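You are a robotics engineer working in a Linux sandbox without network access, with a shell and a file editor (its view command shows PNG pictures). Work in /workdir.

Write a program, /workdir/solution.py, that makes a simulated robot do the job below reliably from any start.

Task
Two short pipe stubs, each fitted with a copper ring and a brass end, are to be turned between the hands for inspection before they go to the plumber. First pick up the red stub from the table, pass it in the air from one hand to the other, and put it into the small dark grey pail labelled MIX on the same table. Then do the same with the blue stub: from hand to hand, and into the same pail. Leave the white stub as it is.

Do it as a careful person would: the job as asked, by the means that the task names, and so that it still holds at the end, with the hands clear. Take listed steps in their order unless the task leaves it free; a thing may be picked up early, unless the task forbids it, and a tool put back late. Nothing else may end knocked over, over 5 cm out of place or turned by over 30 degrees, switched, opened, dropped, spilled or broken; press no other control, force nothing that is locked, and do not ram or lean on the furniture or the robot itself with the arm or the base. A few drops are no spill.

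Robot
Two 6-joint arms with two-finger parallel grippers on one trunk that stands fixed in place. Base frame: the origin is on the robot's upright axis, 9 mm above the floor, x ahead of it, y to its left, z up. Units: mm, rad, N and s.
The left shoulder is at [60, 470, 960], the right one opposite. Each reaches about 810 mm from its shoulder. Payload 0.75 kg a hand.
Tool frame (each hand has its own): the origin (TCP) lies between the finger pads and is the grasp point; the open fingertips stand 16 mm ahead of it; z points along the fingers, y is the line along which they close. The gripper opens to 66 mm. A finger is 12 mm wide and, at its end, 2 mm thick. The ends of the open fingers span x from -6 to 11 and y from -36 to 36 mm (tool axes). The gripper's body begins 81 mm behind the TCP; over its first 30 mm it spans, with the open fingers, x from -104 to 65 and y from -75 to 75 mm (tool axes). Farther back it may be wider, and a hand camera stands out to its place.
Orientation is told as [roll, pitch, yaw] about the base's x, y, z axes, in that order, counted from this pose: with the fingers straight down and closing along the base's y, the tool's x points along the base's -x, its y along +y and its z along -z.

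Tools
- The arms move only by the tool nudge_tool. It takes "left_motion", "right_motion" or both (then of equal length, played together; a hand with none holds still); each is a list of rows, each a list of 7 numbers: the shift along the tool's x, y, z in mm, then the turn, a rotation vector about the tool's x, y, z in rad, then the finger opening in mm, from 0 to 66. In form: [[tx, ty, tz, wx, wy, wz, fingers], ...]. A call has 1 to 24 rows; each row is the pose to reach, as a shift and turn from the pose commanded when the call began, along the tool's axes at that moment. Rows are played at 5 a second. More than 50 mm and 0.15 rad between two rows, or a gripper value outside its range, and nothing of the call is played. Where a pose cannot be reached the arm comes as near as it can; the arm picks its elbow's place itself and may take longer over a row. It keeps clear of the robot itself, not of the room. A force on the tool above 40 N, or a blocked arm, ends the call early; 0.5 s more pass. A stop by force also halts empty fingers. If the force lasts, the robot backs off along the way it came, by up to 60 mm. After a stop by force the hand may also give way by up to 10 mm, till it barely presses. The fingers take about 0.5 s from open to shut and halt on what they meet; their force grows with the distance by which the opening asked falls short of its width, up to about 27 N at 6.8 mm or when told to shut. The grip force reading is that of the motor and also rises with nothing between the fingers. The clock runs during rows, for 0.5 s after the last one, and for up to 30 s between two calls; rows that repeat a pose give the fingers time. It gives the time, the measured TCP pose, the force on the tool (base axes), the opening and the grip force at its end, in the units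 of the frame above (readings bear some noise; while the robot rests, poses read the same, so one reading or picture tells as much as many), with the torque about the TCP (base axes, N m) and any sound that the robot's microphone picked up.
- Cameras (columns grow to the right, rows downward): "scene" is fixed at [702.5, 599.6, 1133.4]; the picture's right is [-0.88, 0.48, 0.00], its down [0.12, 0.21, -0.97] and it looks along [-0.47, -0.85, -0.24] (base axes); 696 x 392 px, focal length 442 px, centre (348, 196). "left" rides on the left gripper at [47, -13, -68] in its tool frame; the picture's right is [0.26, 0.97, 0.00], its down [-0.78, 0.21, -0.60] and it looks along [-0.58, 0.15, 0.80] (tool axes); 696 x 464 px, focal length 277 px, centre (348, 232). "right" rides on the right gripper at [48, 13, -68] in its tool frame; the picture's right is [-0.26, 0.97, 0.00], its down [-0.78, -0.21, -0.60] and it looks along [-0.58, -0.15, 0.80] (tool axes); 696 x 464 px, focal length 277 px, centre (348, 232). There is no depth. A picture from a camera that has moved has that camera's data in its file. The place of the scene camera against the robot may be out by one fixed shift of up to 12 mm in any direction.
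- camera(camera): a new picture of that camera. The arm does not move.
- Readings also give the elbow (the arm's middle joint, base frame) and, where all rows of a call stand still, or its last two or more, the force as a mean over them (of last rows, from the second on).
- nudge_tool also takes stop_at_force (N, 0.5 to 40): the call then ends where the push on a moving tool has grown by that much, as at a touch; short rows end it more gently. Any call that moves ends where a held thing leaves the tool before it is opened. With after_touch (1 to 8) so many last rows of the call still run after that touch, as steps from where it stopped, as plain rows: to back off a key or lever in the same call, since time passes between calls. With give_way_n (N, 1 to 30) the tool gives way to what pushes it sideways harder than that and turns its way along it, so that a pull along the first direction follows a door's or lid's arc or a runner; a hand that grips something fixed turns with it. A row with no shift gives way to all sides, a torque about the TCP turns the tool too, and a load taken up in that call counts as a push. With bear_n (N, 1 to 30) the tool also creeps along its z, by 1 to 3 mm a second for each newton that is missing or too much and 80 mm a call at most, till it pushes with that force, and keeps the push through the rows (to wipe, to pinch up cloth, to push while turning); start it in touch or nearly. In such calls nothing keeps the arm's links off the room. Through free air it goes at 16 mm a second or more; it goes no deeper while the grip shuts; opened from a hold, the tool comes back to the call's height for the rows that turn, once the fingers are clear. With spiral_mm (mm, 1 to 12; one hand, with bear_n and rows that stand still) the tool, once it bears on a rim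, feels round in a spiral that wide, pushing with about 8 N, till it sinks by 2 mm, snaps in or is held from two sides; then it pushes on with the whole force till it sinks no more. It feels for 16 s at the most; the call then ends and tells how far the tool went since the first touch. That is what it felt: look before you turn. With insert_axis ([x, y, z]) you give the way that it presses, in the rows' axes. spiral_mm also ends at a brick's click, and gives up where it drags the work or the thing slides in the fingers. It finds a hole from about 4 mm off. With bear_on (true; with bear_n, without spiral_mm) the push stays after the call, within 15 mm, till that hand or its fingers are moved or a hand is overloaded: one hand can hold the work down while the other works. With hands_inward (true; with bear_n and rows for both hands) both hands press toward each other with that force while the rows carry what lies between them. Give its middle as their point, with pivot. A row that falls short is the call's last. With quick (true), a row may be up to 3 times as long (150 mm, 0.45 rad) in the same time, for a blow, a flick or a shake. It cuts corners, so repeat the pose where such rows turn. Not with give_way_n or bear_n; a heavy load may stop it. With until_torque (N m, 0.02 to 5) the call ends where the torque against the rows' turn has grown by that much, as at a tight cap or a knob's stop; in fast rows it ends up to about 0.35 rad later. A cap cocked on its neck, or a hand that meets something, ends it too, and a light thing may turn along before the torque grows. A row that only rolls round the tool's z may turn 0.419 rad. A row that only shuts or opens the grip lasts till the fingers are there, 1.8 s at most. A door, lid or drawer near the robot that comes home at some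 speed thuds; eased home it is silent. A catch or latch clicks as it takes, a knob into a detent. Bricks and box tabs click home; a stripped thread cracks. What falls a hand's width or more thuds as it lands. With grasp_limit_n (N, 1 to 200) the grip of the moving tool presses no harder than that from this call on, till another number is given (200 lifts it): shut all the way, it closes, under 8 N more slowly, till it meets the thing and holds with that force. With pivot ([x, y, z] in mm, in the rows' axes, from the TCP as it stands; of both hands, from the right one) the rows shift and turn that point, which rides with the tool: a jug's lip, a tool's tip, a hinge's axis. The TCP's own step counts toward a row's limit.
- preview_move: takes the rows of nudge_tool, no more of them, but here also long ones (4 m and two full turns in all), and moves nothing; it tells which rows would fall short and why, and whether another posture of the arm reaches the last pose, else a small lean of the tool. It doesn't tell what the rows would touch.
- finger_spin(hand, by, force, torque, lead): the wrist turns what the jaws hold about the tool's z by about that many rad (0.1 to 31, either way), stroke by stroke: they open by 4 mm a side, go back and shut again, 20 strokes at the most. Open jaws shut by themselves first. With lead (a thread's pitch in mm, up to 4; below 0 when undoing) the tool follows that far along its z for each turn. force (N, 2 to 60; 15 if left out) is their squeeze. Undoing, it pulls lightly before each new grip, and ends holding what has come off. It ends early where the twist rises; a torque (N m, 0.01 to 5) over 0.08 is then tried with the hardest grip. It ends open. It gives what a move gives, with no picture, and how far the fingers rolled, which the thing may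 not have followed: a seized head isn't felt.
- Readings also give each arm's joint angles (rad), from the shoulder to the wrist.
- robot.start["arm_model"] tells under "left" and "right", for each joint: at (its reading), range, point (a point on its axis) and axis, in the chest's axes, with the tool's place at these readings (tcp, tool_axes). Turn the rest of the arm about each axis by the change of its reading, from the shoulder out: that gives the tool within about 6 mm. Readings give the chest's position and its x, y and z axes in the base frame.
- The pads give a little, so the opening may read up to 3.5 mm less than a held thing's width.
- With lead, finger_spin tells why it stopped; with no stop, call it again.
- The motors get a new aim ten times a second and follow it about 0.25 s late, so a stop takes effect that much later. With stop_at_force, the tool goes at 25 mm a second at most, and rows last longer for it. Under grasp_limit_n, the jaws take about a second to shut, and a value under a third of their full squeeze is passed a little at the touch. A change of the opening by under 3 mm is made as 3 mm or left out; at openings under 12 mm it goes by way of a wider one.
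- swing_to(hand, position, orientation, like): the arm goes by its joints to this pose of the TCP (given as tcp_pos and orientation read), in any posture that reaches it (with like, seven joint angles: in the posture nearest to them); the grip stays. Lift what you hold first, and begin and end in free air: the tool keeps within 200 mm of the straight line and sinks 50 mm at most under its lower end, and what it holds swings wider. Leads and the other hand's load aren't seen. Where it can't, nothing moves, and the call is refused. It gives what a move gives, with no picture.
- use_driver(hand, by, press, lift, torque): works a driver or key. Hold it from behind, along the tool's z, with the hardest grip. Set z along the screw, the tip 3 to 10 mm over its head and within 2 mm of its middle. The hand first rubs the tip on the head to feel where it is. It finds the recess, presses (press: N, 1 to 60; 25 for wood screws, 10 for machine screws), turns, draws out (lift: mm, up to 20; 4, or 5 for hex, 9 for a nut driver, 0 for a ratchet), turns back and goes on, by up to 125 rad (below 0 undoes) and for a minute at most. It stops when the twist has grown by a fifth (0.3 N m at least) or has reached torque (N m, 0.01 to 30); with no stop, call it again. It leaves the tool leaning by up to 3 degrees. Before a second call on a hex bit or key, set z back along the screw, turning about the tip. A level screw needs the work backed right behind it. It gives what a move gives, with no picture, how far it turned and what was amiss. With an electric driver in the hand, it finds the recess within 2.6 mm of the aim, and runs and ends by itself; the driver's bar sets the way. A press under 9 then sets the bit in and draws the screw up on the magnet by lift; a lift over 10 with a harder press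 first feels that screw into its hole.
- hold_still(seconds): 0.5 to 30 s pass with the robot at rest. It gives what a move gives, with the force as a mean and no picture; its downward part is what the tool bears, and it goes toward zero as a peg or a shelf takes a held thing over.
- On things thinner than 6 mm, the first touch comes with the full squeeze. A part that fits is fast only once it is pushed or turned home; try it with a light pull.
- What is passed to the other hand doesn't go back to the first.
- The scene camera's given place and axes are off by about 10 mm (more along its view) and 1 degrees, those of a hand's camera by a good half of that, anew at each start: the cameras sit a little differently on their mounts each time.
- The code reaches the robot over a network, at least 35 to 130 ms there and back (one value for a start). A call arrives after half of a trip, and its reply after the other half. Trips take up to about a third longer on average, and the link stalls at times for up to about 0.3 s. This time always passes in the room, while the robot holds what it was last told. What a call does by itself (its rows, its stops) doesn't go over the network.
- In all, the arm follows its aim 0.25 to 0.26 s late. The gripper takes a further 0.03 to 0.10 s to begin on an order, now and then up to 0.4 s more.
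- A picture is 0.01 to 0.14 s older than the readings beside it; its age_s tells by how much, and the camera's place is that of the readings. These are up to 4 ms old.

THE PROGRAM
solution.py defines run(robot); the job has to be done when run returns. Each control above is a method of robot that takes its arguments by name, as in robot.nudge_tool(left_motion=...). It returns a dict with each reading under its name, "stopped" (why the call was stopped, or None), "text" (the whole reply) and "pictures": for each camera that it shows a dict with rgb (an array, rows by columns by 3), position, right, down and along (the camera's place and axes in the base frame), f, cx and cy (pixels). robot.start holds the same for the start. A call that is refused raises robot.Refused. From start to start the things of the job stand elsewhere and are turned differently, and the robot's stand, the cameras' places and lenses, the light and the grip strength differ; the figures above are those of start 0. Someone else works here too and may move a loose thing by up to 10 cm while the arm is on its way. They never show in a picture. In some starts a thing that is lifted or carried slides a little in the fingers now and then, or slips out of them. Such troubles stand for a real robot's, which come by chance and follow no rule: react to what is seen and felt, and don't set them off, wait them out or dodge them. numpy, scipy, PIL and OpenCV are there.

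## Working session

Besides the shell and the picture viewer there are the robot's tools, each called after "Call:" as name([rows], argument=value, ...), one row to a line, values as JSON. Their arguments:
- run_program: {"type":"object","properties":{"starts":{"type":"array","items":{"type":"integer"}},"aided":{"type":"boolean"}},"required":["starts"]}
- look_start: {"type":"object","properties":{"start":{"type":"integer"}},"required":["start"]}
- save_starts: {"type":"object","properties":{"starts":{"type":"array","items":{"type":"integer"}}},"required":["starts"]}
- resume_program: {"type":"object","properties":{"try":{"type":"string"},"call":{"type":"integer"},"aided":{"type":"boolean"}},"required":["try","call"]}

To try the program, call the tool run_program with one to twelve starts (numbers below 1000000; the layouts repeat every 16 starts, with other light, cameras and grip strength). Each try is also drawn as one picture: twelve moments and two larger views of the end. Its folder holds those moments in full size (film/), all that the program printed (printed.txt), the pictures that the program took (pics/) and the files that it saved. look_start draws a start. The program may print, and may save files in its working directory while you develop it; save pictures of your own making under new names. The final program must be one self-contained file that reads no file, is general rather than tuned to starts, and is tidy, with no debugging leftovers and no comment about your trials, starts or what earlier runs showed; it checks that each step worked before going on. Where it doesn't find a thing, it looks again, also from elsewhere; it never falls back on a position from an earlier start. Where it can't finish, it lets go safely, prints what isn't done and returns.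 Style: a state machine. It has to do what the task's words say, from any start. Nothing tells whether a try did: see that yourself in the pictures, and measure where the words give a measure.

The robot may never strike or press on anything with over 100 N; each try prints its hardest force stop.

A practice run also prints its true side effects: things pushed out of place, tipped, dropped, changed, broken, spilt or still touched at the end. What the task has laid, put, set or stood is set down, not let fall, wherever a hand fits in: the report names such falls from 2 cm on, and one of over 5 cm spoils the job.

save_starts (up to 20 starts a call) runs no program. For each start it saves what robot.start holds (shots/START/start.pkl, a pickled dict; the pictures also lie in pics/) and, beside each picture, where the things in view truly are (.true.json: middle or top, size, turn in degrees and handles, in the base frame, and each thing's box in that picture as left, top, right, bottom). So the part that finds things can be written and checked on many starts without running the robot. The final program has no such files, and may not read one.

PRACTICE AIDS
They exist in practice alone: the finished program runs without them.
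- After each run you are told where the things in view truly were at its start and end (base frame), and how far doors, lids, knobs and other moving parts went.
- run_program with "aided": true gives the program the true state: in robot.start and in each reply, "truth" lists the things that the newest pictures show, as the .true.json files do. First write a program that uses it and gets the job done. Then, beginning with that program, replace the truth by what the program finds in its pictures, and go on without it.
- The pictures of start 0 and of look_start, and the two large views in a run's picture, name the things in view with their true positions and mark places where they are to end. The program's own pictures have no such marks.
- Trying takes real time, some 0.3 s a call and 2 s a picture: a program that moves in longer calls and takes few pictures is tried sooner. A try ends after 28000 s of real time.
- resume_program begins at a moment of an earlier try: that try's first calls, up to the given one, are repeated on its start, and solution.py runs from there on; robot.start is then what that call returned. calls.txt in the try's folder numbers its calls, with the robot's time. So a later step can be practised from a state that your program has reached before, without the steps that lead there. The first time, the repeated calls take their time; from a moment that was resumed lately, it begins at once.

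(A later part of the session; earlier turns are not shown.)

View /workdir/pics/sheet0.png

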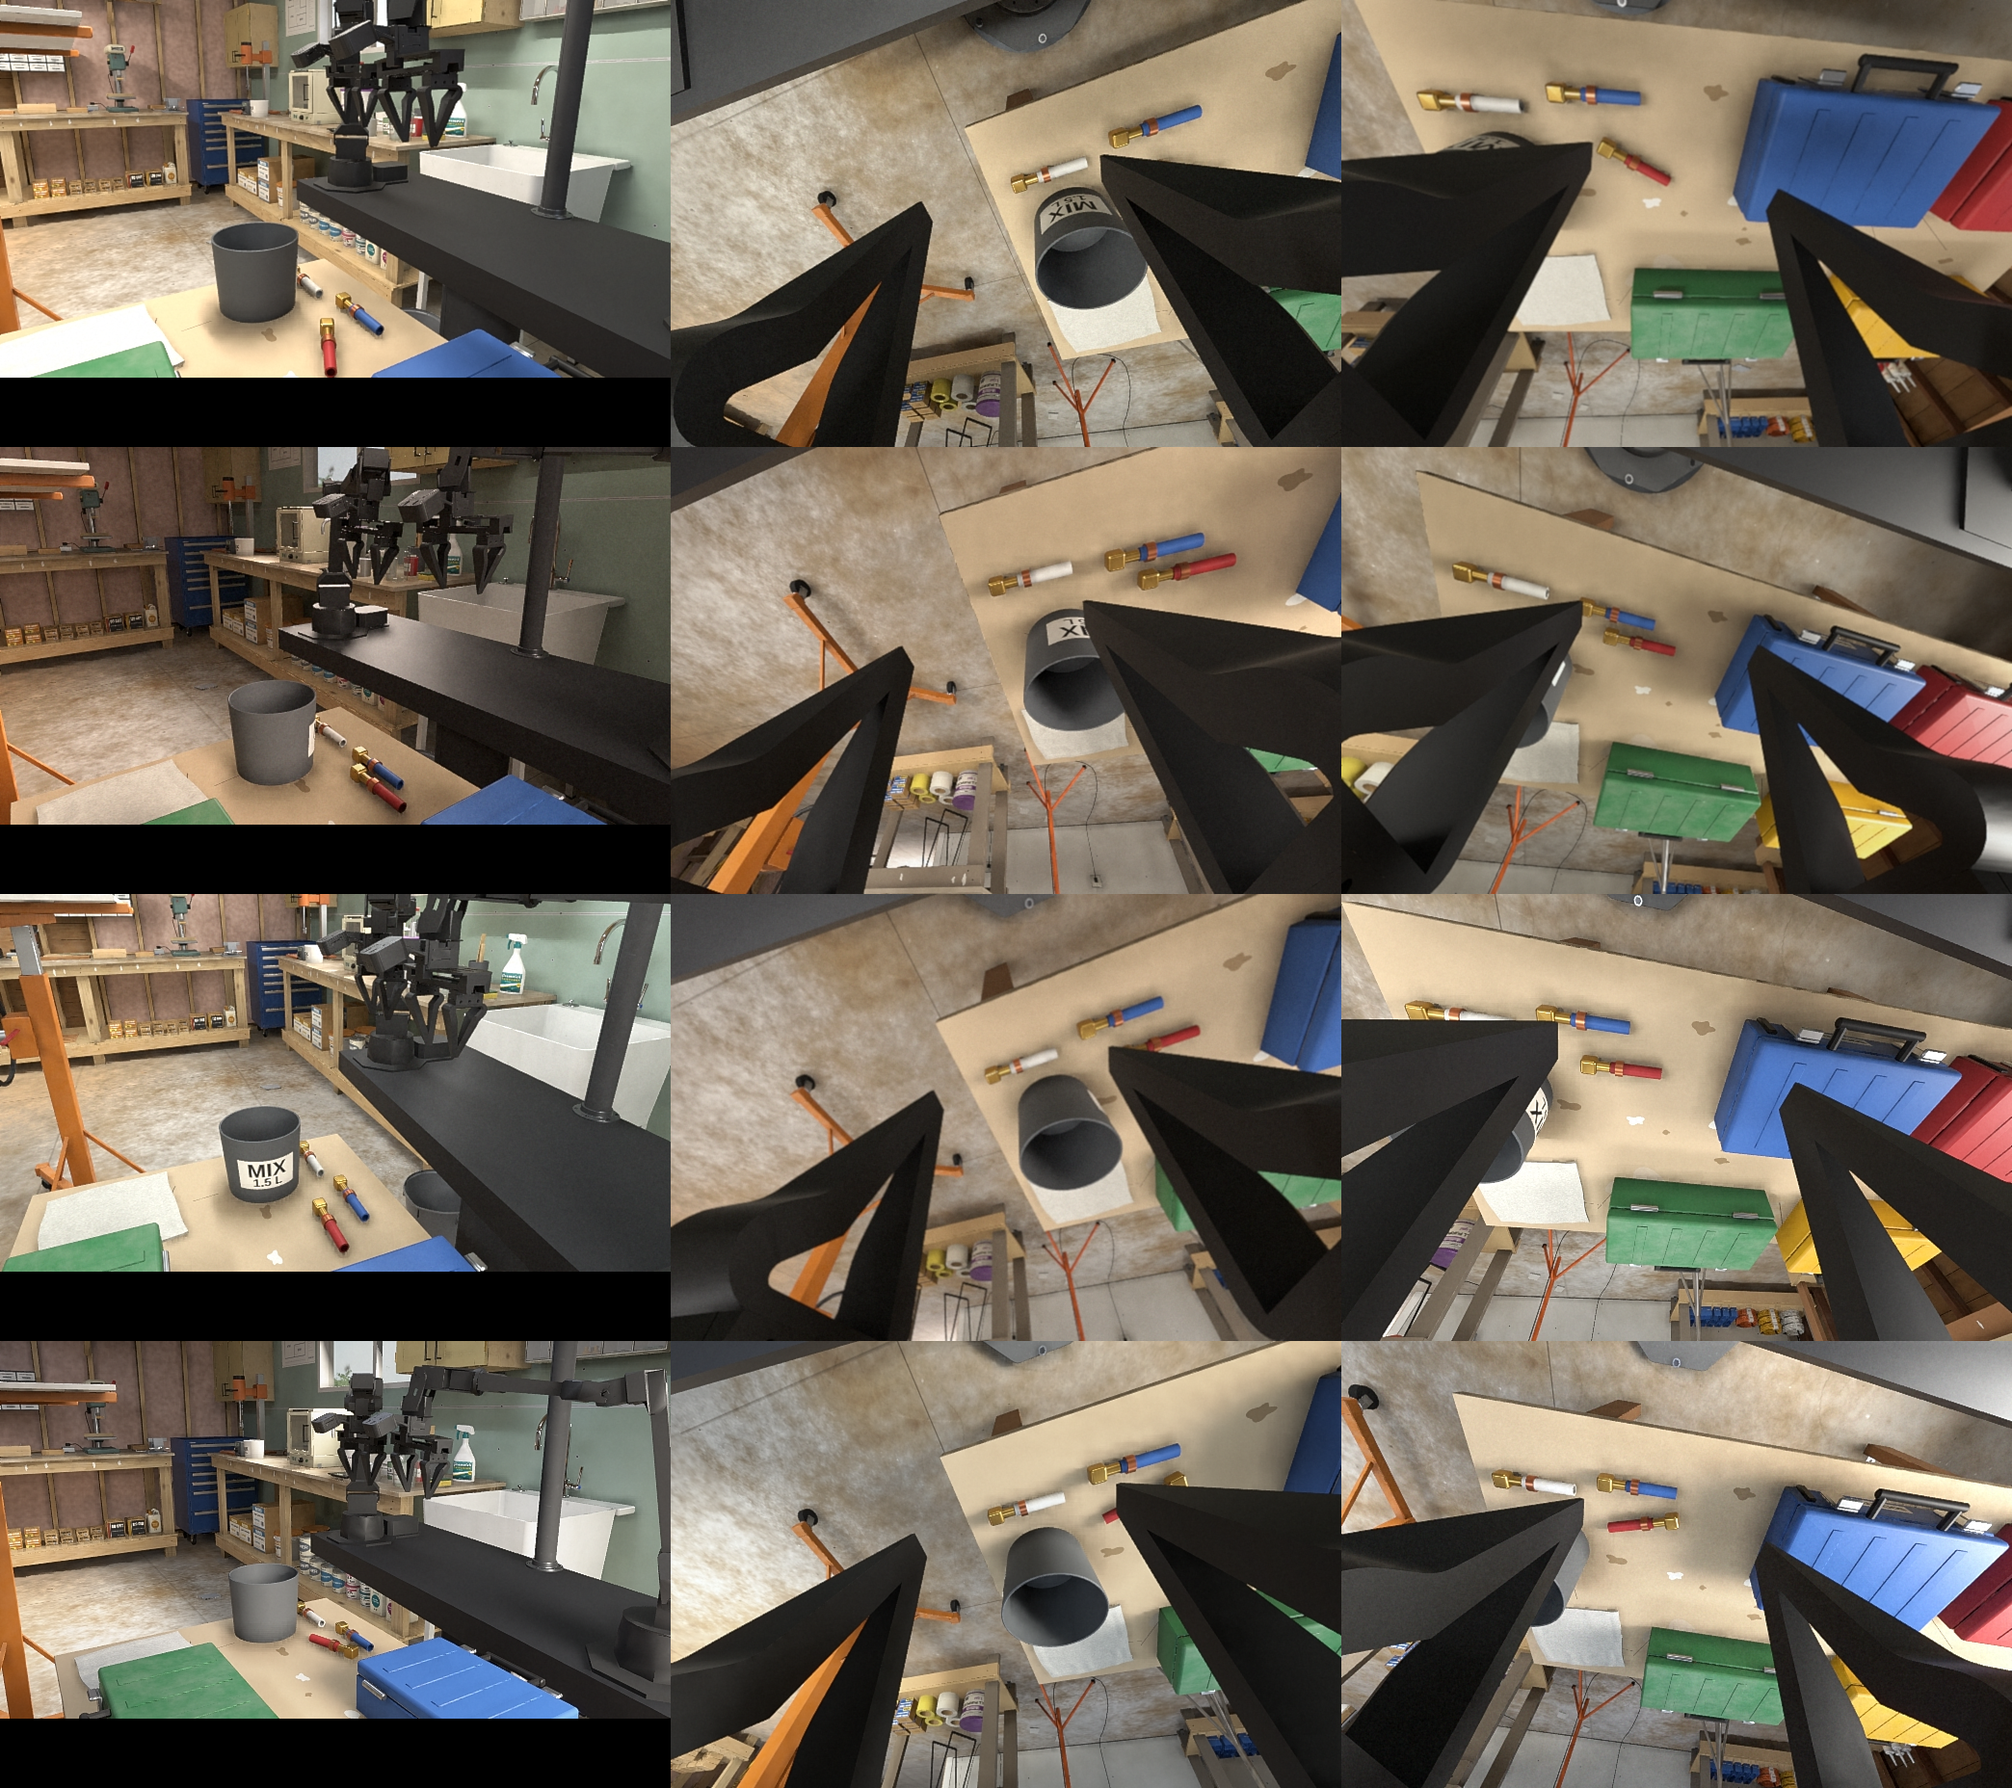

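View /workdir/pics/sheet1.png

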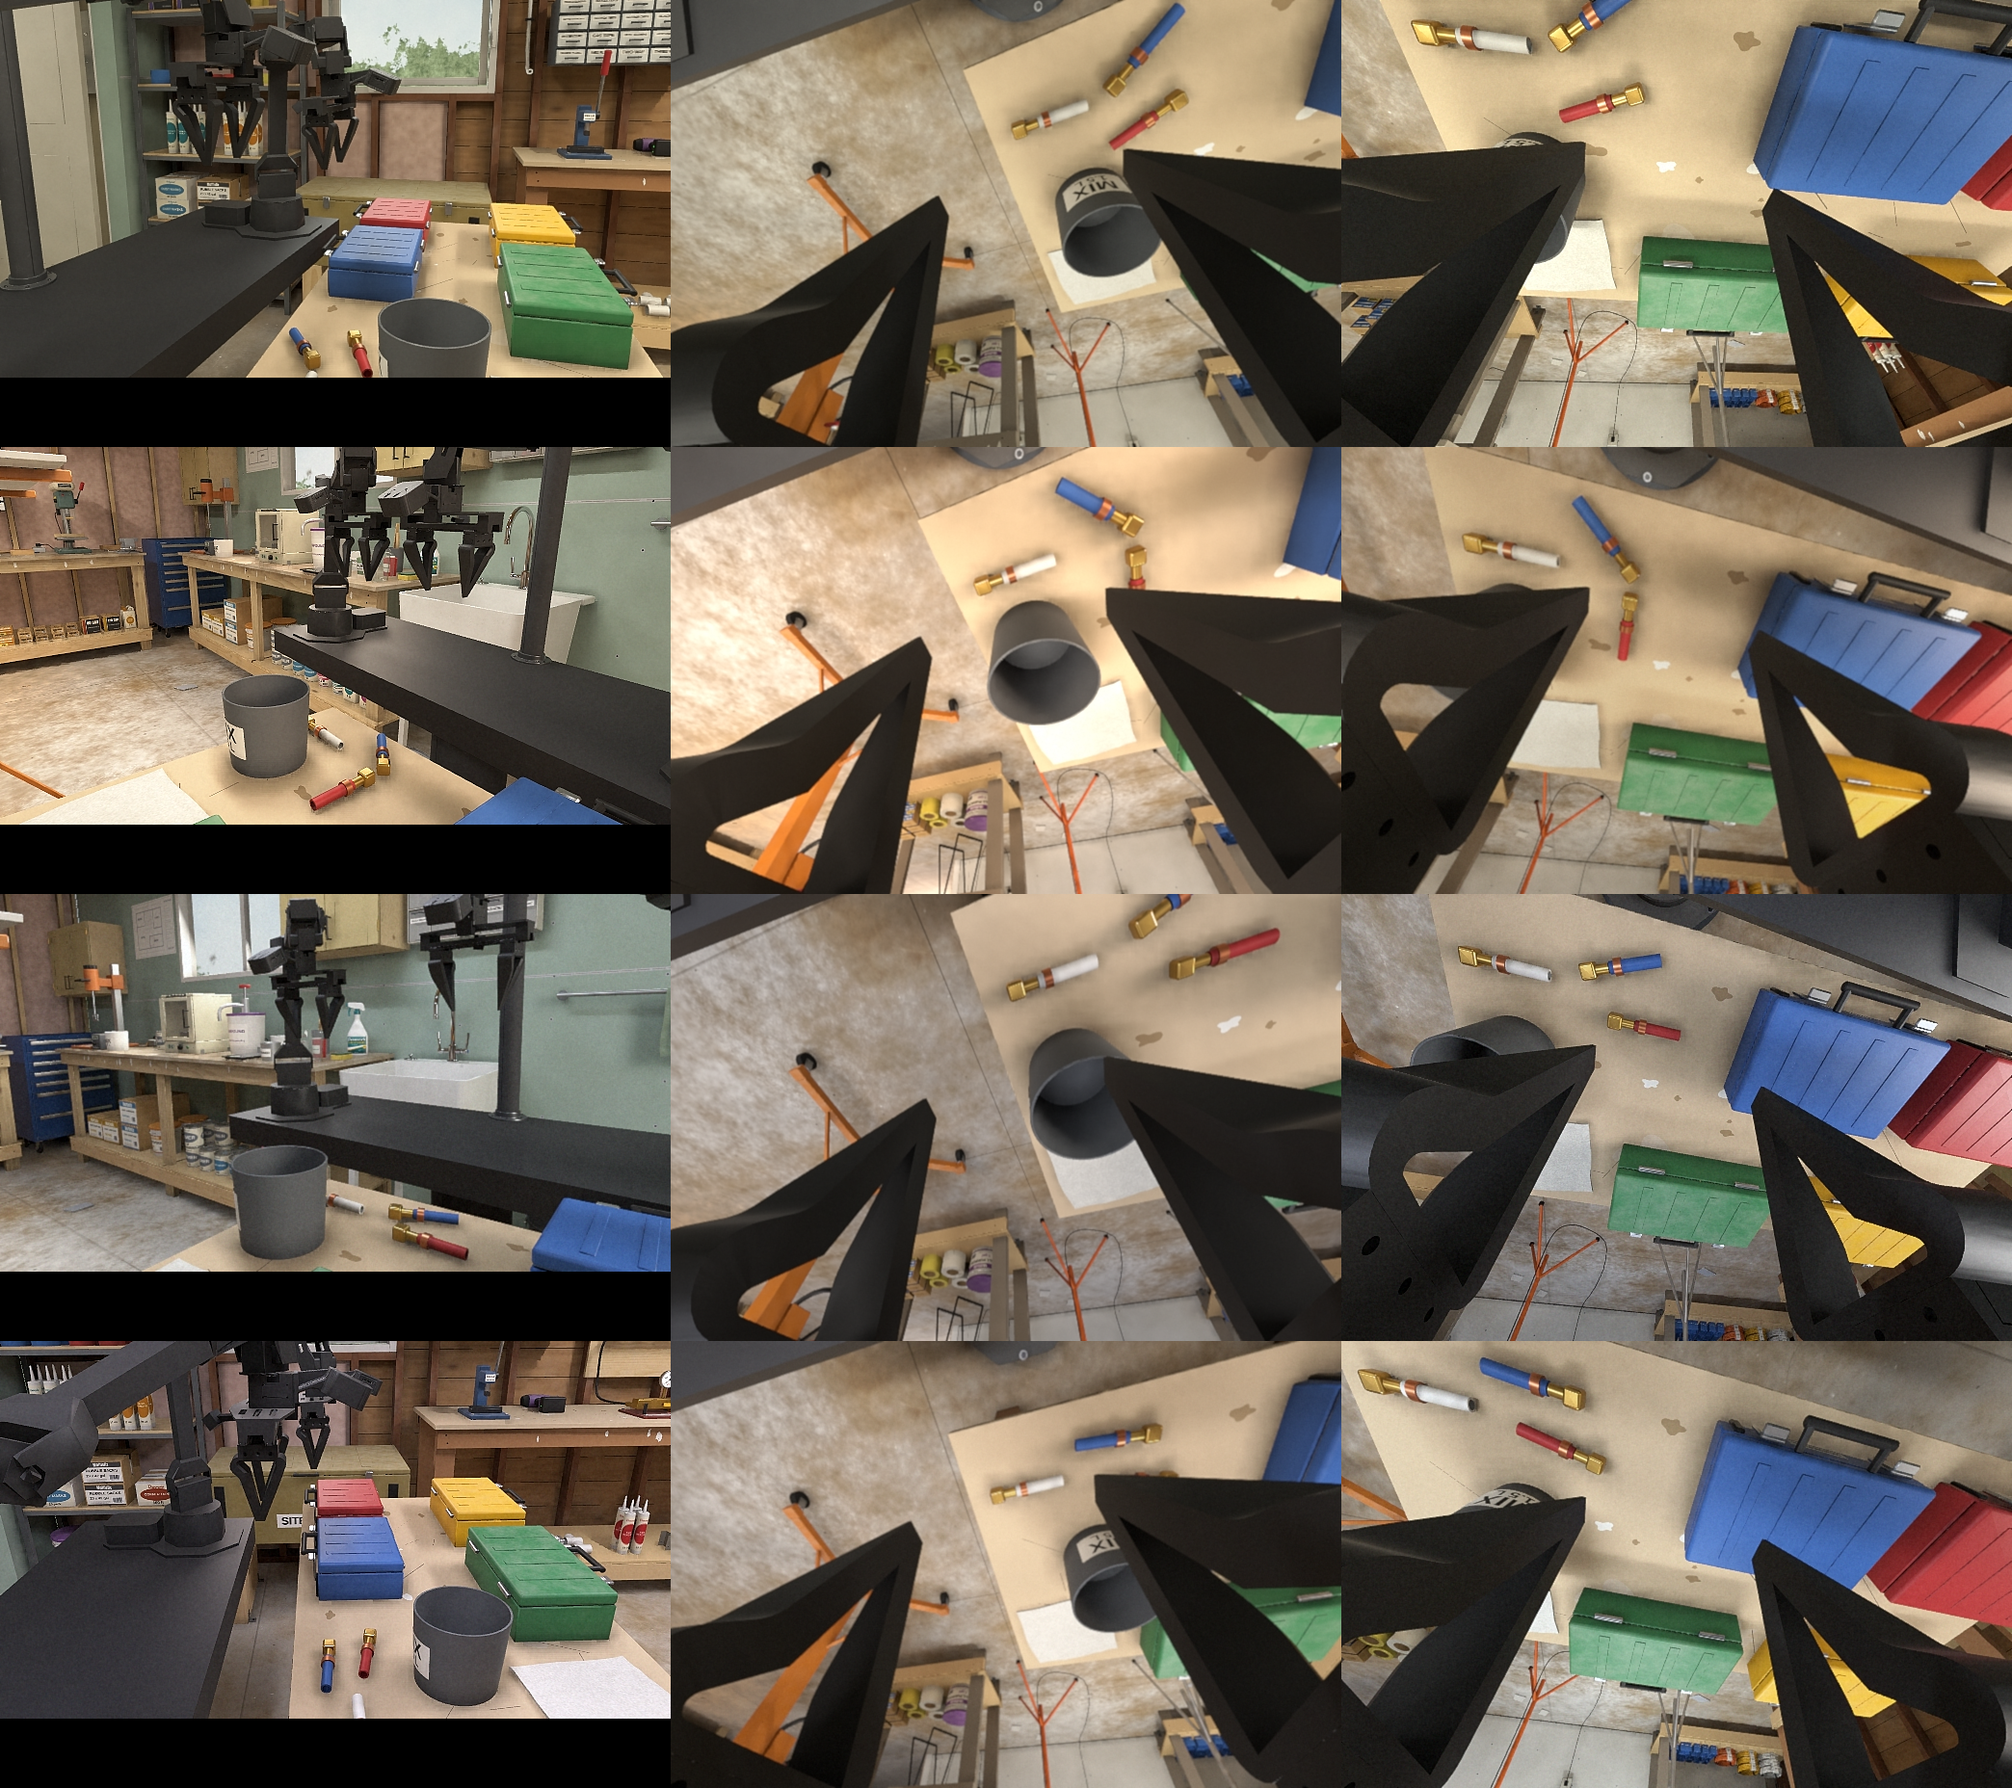

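View /workdir/pics/sheet2.png

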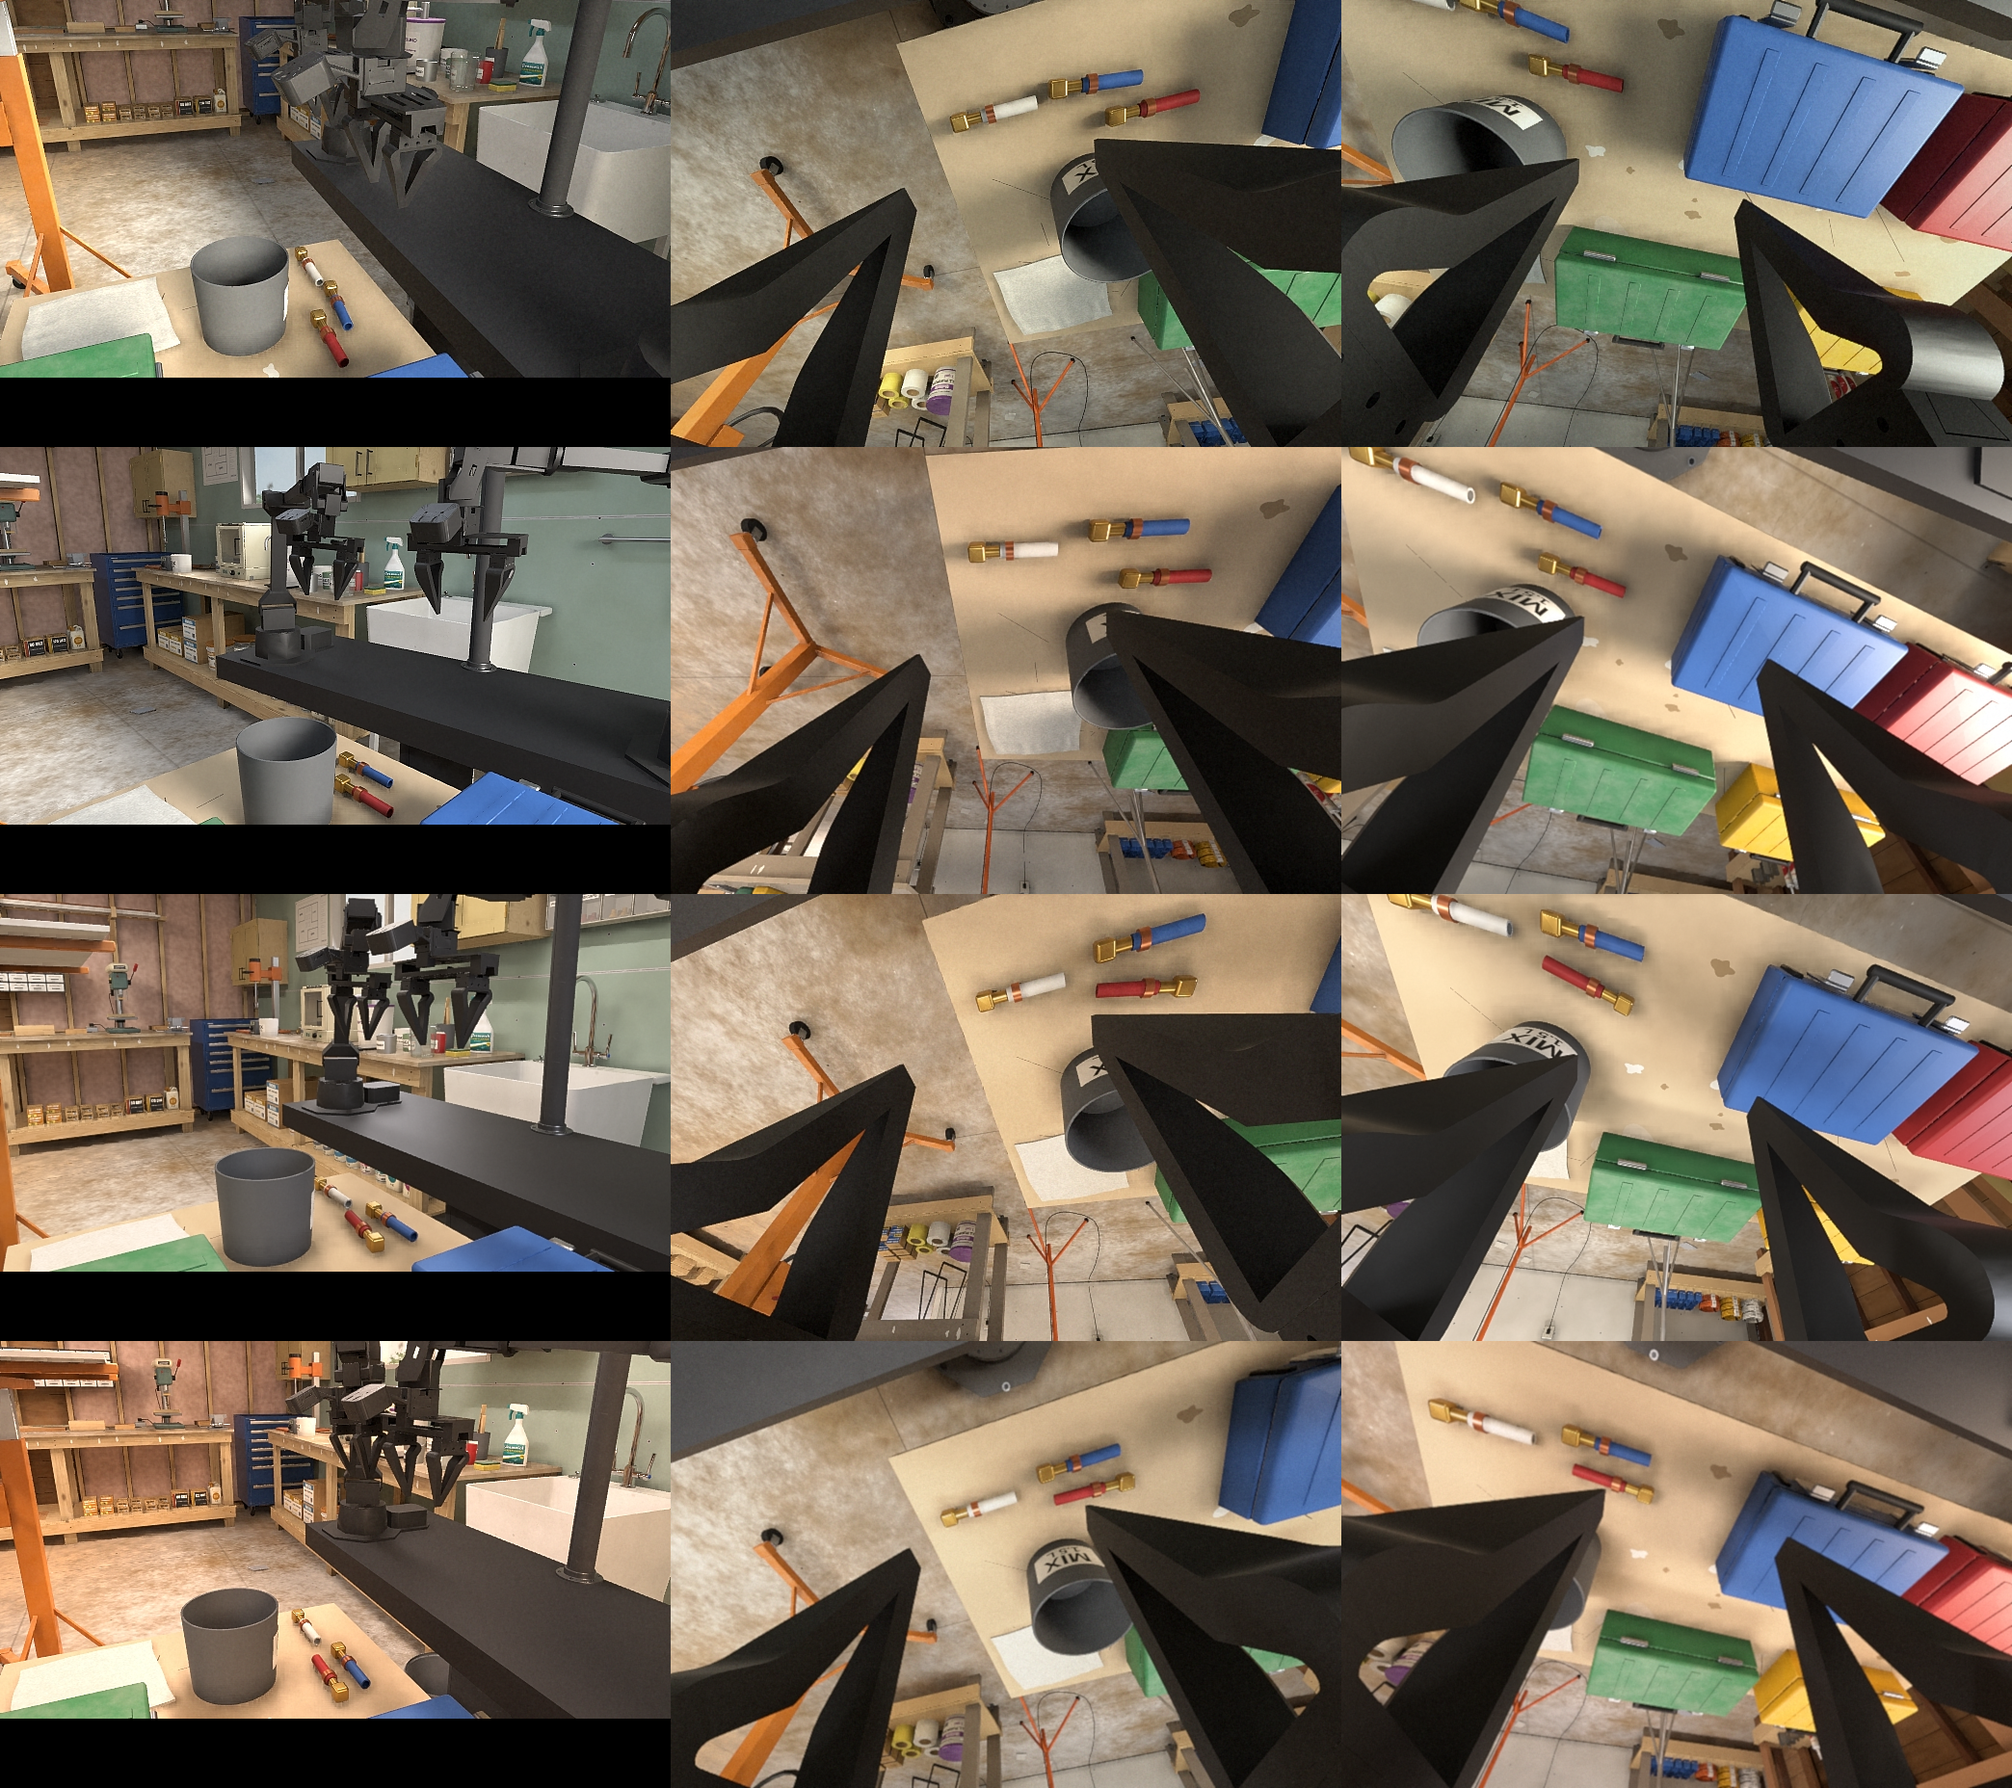

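View /workdir/pics/sheet3.png

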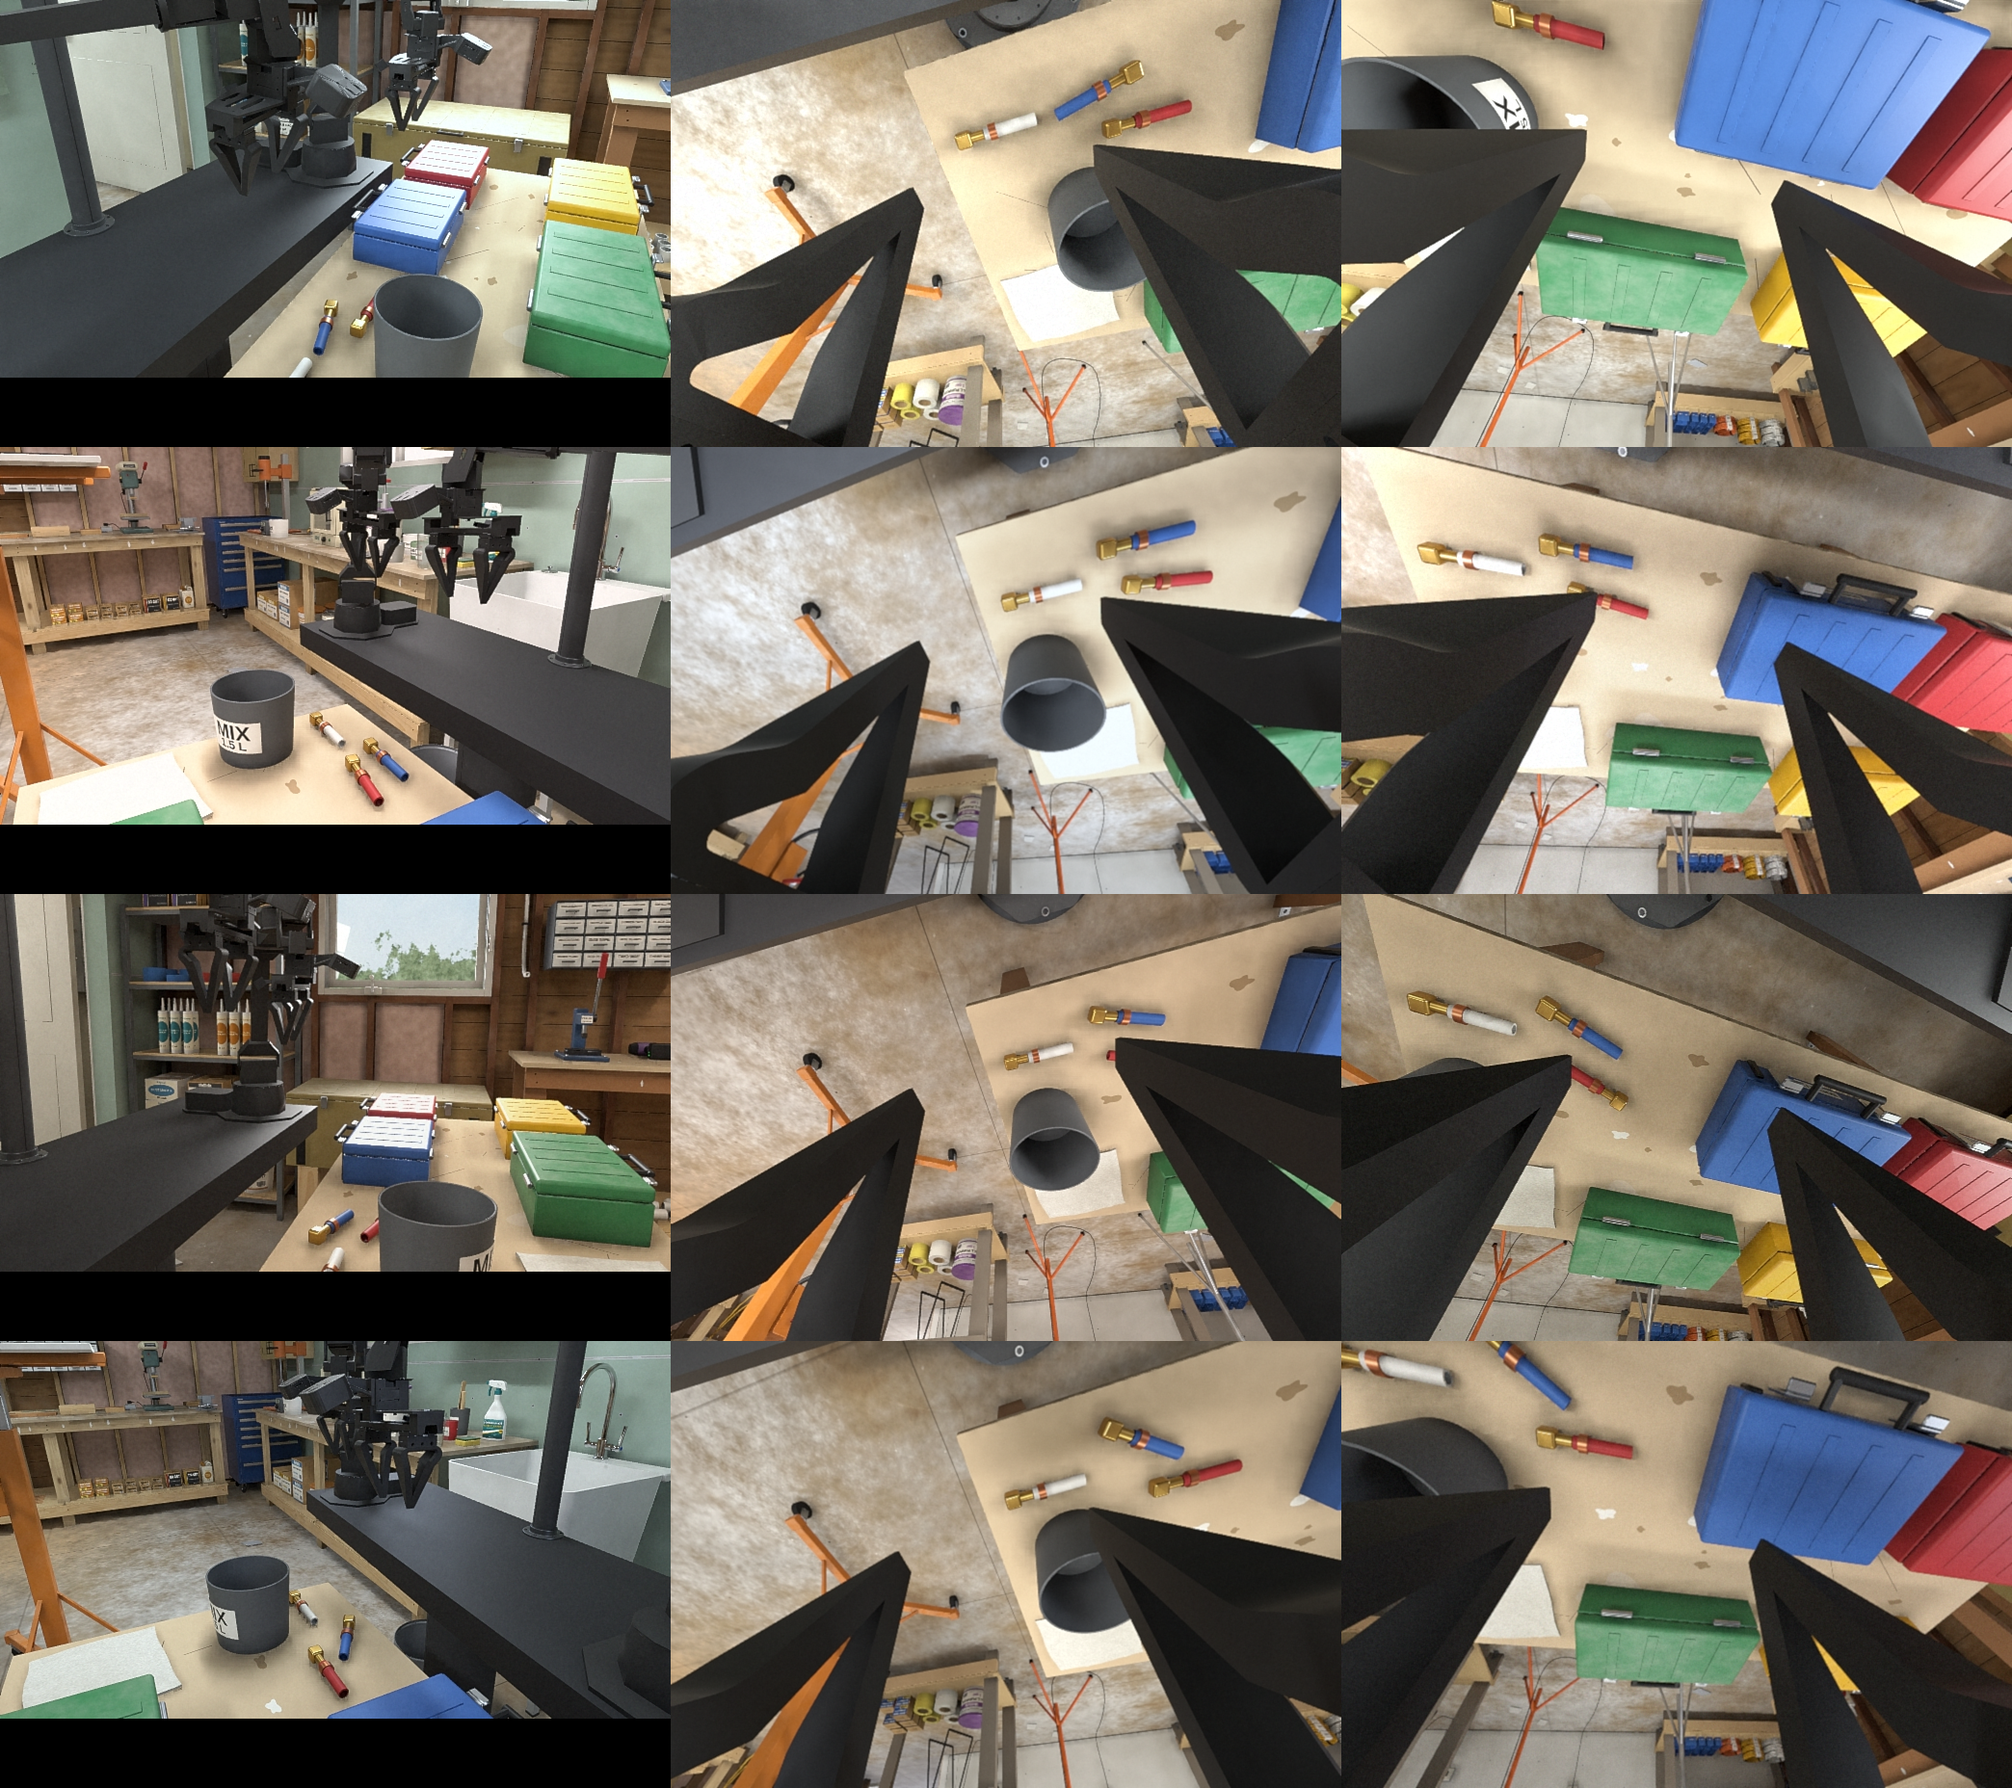

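```bash
cd /workdir && mkdir -p dev && cat > dev/base0.py <<'E'
import numpy as np, pickle, time, os
from scipy.spatial.transform import Rotation as Rot
R0=np.diag([-1.,1,-1])
def rot(o): return Rot.from_euler('xyz',o).as_matrix()@R0
class B:
    def __init__(s,robot):
        s.r=robot; s.last=robot.start; s.log=[('start',{},robot.start)]
    def call(s,name,**k):
        t=time.time()
        r=getattr(s.r,name)(**k); s.log.append((name,k,r))
        if 'left_tcp_pos' in r: s.last=r
        print('#',len(s.log)-1,name,'dt %.2f'%(time.time()-t),'t',r.get('time_s'),'stopped',r.get('stopped'),list(r.get('pictures',{})))
        return r
    def pose(s,h): return np.array(s.last[h+'_tcp_pos']),rot(s.last[h+'_orientation'])
    def rows(s,h,p,R,w,step=30,n=None):
        p0,Ra=s.pose(h)
        d=Ra.T@(np.array(p)-p0); rv=Rot.from_matrix(Ra.T@R).as_rotvec()
        n=n or int(max(1,np.ceil(max(np.linalg.norm(d)/step,np.linalg.norm(rv)/.14))))
        return [[*map(float,d*(i+1)/n),*map(float,rv*(i+1)/n),w] for i in range(n)]
    def go(s,h,p,R,w,step=30,**k):
        r=s.call('nudge_tool',**{h+'_motion':s.rows(h,p,R,w,step)},**k)
        p1,R1=s.pose(h)
        print('   err',np.round(p1-p,1),np.round(np.degrees(Rot.from_matrix(R1@R.T).as_rotvec()),1),'F',r[h+'_ft_force'],'w',r[h+'_width'],r[h+'_grasp_force'],r[h+'_joint angles'])
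        return r
    def cam(s,c): return s.call('camera',camera=c)
    def save(s): pickle.dump(s.log,open('log.pkl','wb'))
E
cat dev/base0.py > solution.py; cat >> solution.py <<'E'
def run(robot):
    b=B(robot)
    print(os.getcwd(),os.listdir('.'),dir(robot),os.path.exists('/workdir/dev'))
    try:
        r=b.call('preview_move',left_motion=[[0,0,50,0,0,0,66],[0,0,900,0,0,0,66]]); print({k:v for k,v in r.items()})
        r=b.call('preview_move',left_motion=[[0,0,0,0,0,0,66]]); print({k:v for k,v in r.items()})
        r=b.go('right',[330,-250,1060],rot([0,0,0]),66); print(r['text']); print(list(r))
        r=b.cam('right'); print(r['text']); print(list(r))
        b.go('left',[420,80,950],rot([0,0,0]),66); b.go('left',[420,80,950],rot([0,0,0]),66)
        b.cam('left'); b.cam('scene')
        b.go('left',[420,80,950],rot([0,0,0]),40); b.cam('left')
        b.go('left',[420,80,950],rot([0,0,0]),20); b.cam('left');b.cam('scene')
        b.go('left',[420,80,950],rot([0,0,0]),0); b.cam('left')
        for yaw in (0.8,1.57):
            b.go('left',[400,80,950],rot([0,0,yaw]),66); b.cam('left'); b.cam('scene')
        b.go('left',[359,80,850],rot([0,0,1.57]),66); b.cam('left')
        b.go('left',[359,80,810],rot([0,0,1.57]),66); b.cam('left');b.cam('scene')
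        b.go('left',[359,80,810],rot([0,0,1.57]),66)
        b.go('left',[359,80,810],rot([0,0,1.57]),66)
        b.go('left',[362,80,810],rot([0,0,1.57]),66)
        b.go('left',[362,83,810],rot([0,0,1.57]),66)
        b.go('left',[359,80,810],rot([0,0,1.57]),66); b.cam('left')
        b.go('left',[359,80,950],rot([0,0,1.57]),66)
        b.go('left',[380,70,950],rot([0,0,0]),66)
        b.go('left',[380,70,830],rot([0,0,0]),66);b.cam('left')
        b.go('left',[380,250,1050],rot([0,0,0]),66)
        b.go('right',[487,-67,1000],rot([0,0,0]),66);b.cam('right');b.cam('scene')
        b.go('right',[530,-67,1000],rot([0,0,0]),66);b.cam('right')
        b.go('right',[487,-67,940],rot([0,0,0]),18);b.cam('right')
        b.go('right',[487,-67,1000],rot([0,0.4,0]),66);b.cam('right')
    finally:
        b.save()
E
```

```text
(no output)
```

Call:
run_program(starts=[0], aided=true)

```text
start 0: the program ran to its end; ended at 34 s after 46 calls; force stops 0; side effects: none; picture: runs/002_start0/film.png
truly, at the start (base frame, mm): pipe stub with ring middle [443.0, 114.0, 761.0], turned -115.0 degrees; mixing pail middle [487.0, -67.0, 814.0], turned -86.0 degrees; pipe stub with ring middle [359.0, 59.0, 761.0], turned -87.0 degrees; socket case right catch middle [301.0, 314.0, 808.0], turned to 0.0 degrees (shut 0.0, open 80.0); pipe stub with ring middle [387.0, -90.0, 761.0], turned -87.0 degrees; socket case lid middle [388.0, 397.0, 824.0], turned to -0.0 degrees (shut 0.0, open 100.0); socket case middle [389.0, 397.0, 781.0], turned -87.0 degrees; socket case left catch middle [292.0, 470.0, 808.0], turned to 0.0 degrees (shut 0.0, open 80.0)
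truly, at the end (base frame, mm): pipe stub with ring middle [443.0, 114.0, 761.0], turned -115.0 degrees; mixing pail middle [487.0, -67.0, 814.0], turned -86.0 degrees; pipe stub with ring middle [359.0, 59.0, 761.0], turned -87.0 degrees; pipe stub with ring middle [387.0, -90.0, 761.0], turned -87.0 degrees; socket case right catch middle [301.0, 314.0, 808.0], turned to 0.0 degrees (shut 0.0, open 80.0); socket case lid middle [388.0, 397.0, 824.0], turned to -0.0 degrees (shut 0.0, open 100.0); socket case middle [389.0, 397.0, 781.0], turned -87.0 degrees; cotton rag middle [747.0, -35.0, 754.0], its own corners [[630.0, 48.0, 756.0], [662.0, -147.0, 754.0], [858.0, -115.0, 754.0], [826.0, 80.0, 755.0]], 100% lying open; marking case lid middle [738.0, 287.0, 834.0], turned to -0.0 degrees (shut 0.0, open 100.0); marking case middle [736.0, 287.0, 786.0], turned 93.0 degrees
truly, parts that move: socket case right catch turns from 0 (shut) to 80 (open) degrees: 0 at the start, 0 to 0 on the way, 0 at the end; socket case lid turns from 0 (shut) to 100 (open) degrees: -0 at the start, -0 to -0 on the way, -0 at the end; socket case left catch turns from 0 (shut) to 80 (open) degrees: 0 at the start, 0 to 0 on the way, 0 at the end; marking case lid turns from 0 (shut) to 100 (open) degrees: -0 at the start, -0 to -0 on the way, -0 at the end; marking case left catch turns from 0 (shut) to 80 (open) degrees: 0 at the start, 0 to 0 on the way, 0 at the end
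84 t 16.1 stopped None []
   err [-1.1 -0.7 -1.4] [-0.1  0.1 -0.1] F [-5.0, 6.2, 3.6] w 65.9 0.1 [0.918, 0.665, 0.0, 1.433, 0.003, 1.042, 2.484]
# 28 nudge_tool dt 0.77 t 16.9 stopped None []
   err [-1.7  0.  -1.7] [ 0.1  0.2 -0.2] F [-7.7, 9.0, 1.6] w 65.9 0.0 [0.918, 0.665, 0.0, 1.435, 0.003, 1.045, 2.484]
# 29 nudge_tool dt 0.80 t 17.7 stopped None []
   err [-1.7  0.1 -0.2] [ 0.2  0.3 -0.2] F [-11.0, 13.6, 1.2] w 65.9 0.0 [0.913, 0.67, 0.0, 1.421, 0.003, 1.058, 2.475]
# 30 nudge_tool dt 0.81 t 18.5 stopped None []
   err [ 0.8 -1.3 -0.7] [ 0.3  0.1 -0.2] F [2.6, -4.9, 2.9] w 65.9 0.1 [0.909, 0.67, 0.0, 1.421, -0.002, 1.054, 2.475]
# 31 nudge_tool dt 0.83 t 19.3 stopped None []
   err [ 1.8  3.1 -4.8] [0.3 0.  0.3] F [7.1, -7.8, 1.1] w 65.9 0.1 [0.911, 0.67, 0.0, 1.436, -0.002, 1.038, 2.487]
# 32 camera dt 0.46 t None stopped None ['left']
# 33 nudge_tool dt 1.78 t 21.0 stopped None []
   err [ -1.1   3.  -15.7] [1.2 0.8 0.1] F [1.6, -1.4, -8.0] w 65.9 0.1 [0.915, 0.511, 0.0, 1.255, -0.002, 1.4, 2.485]
# 34 nudge_tool dt 3.05 t 24.0 stopped None []
   err [-2.  -2.5 20.4] [-1.8 -1.1  0.2] F [-12.5, 15.8, -5.3] w 65.9 0.0 [0.901, 0.545, 0.0, 1.079, 0.003, 1.482, 0.904]
# 35 nudge_tool dt 1.61 t 25.6 stopped None []
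   err [ 1.7 -2.3  5.3] [-0.3 -0.3 -0.5] F [1.8, -3.1, 4.9] w 65.9 0.1 [0.897, 0.695, 0.0, 1.279, 0.0, 1.161, 0.888]
# 36 camera dt 0.51 t None stopped None ['left']
# 37 nudge_tool dt 2.94 t 28.3 stopped None []
   err [  0.6  -1.1 -19.3] [1.2 1.9 0.1] F [1.4, -2.1, -8.5] w 65.9 0.1 [0.604, 0.131, 0.0, 1.506, 0.002, 1.546, 0.604]
# 38 nudge_tool dt 2.51 t 30.6 stopped None []
   err [-23.8 -28.6  13.6] [0.2 0.  0. ] F [-10.9, -12.0, -3.5] w 65.9 0.1 [0.747, 0.904, 0.0, 0.276, 0.003, 1.962, 0.749]
# 39 camera dt 0.52 t None stopped None ['right']
# 40 camera dt 0.45 t None stopped None ['scene']
# 41 nudge_tool dt 0.87 t 31.6 stopped None []
   err [-65.5 -27.9  18.5] [ 0.9 -0.7  0. ] F [-0.9, -1.9, 2.5] w 65.9 0.1 [0.747, 0.916, 0.0, 0.232, 0.003, 1.974, 0.749]
# 42 camera dt 0.48 t None stopped None ['right']
# 43 nudge_tool dt 1.26 t 32.6 stopped None []
   err [-16.2 -20.9  51.2] [ 0.4 -0.1  0. ] F [-5.5, -4.6, 2.2] w 18.3 0.1 [0.749, 0.96, 0.0, 0.246, 0.005, 1.932, 0.749]
# 44 camera dt 0.54 t None stopped None ['right']
# 45 nudge_tool dt 1.26 t 34.0 stopped None []
   err [-15.  -19.3 -16. ] [  0.2 -22.9  -0. ] F [1.9, 0.6, 0.9] w 65.5 0.2 [0.749, 0.99, 0.0, 0.209, 0.003, 1.943, 0.749]
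# 46 camera dt 0.50 t None stopped None ['right']
```

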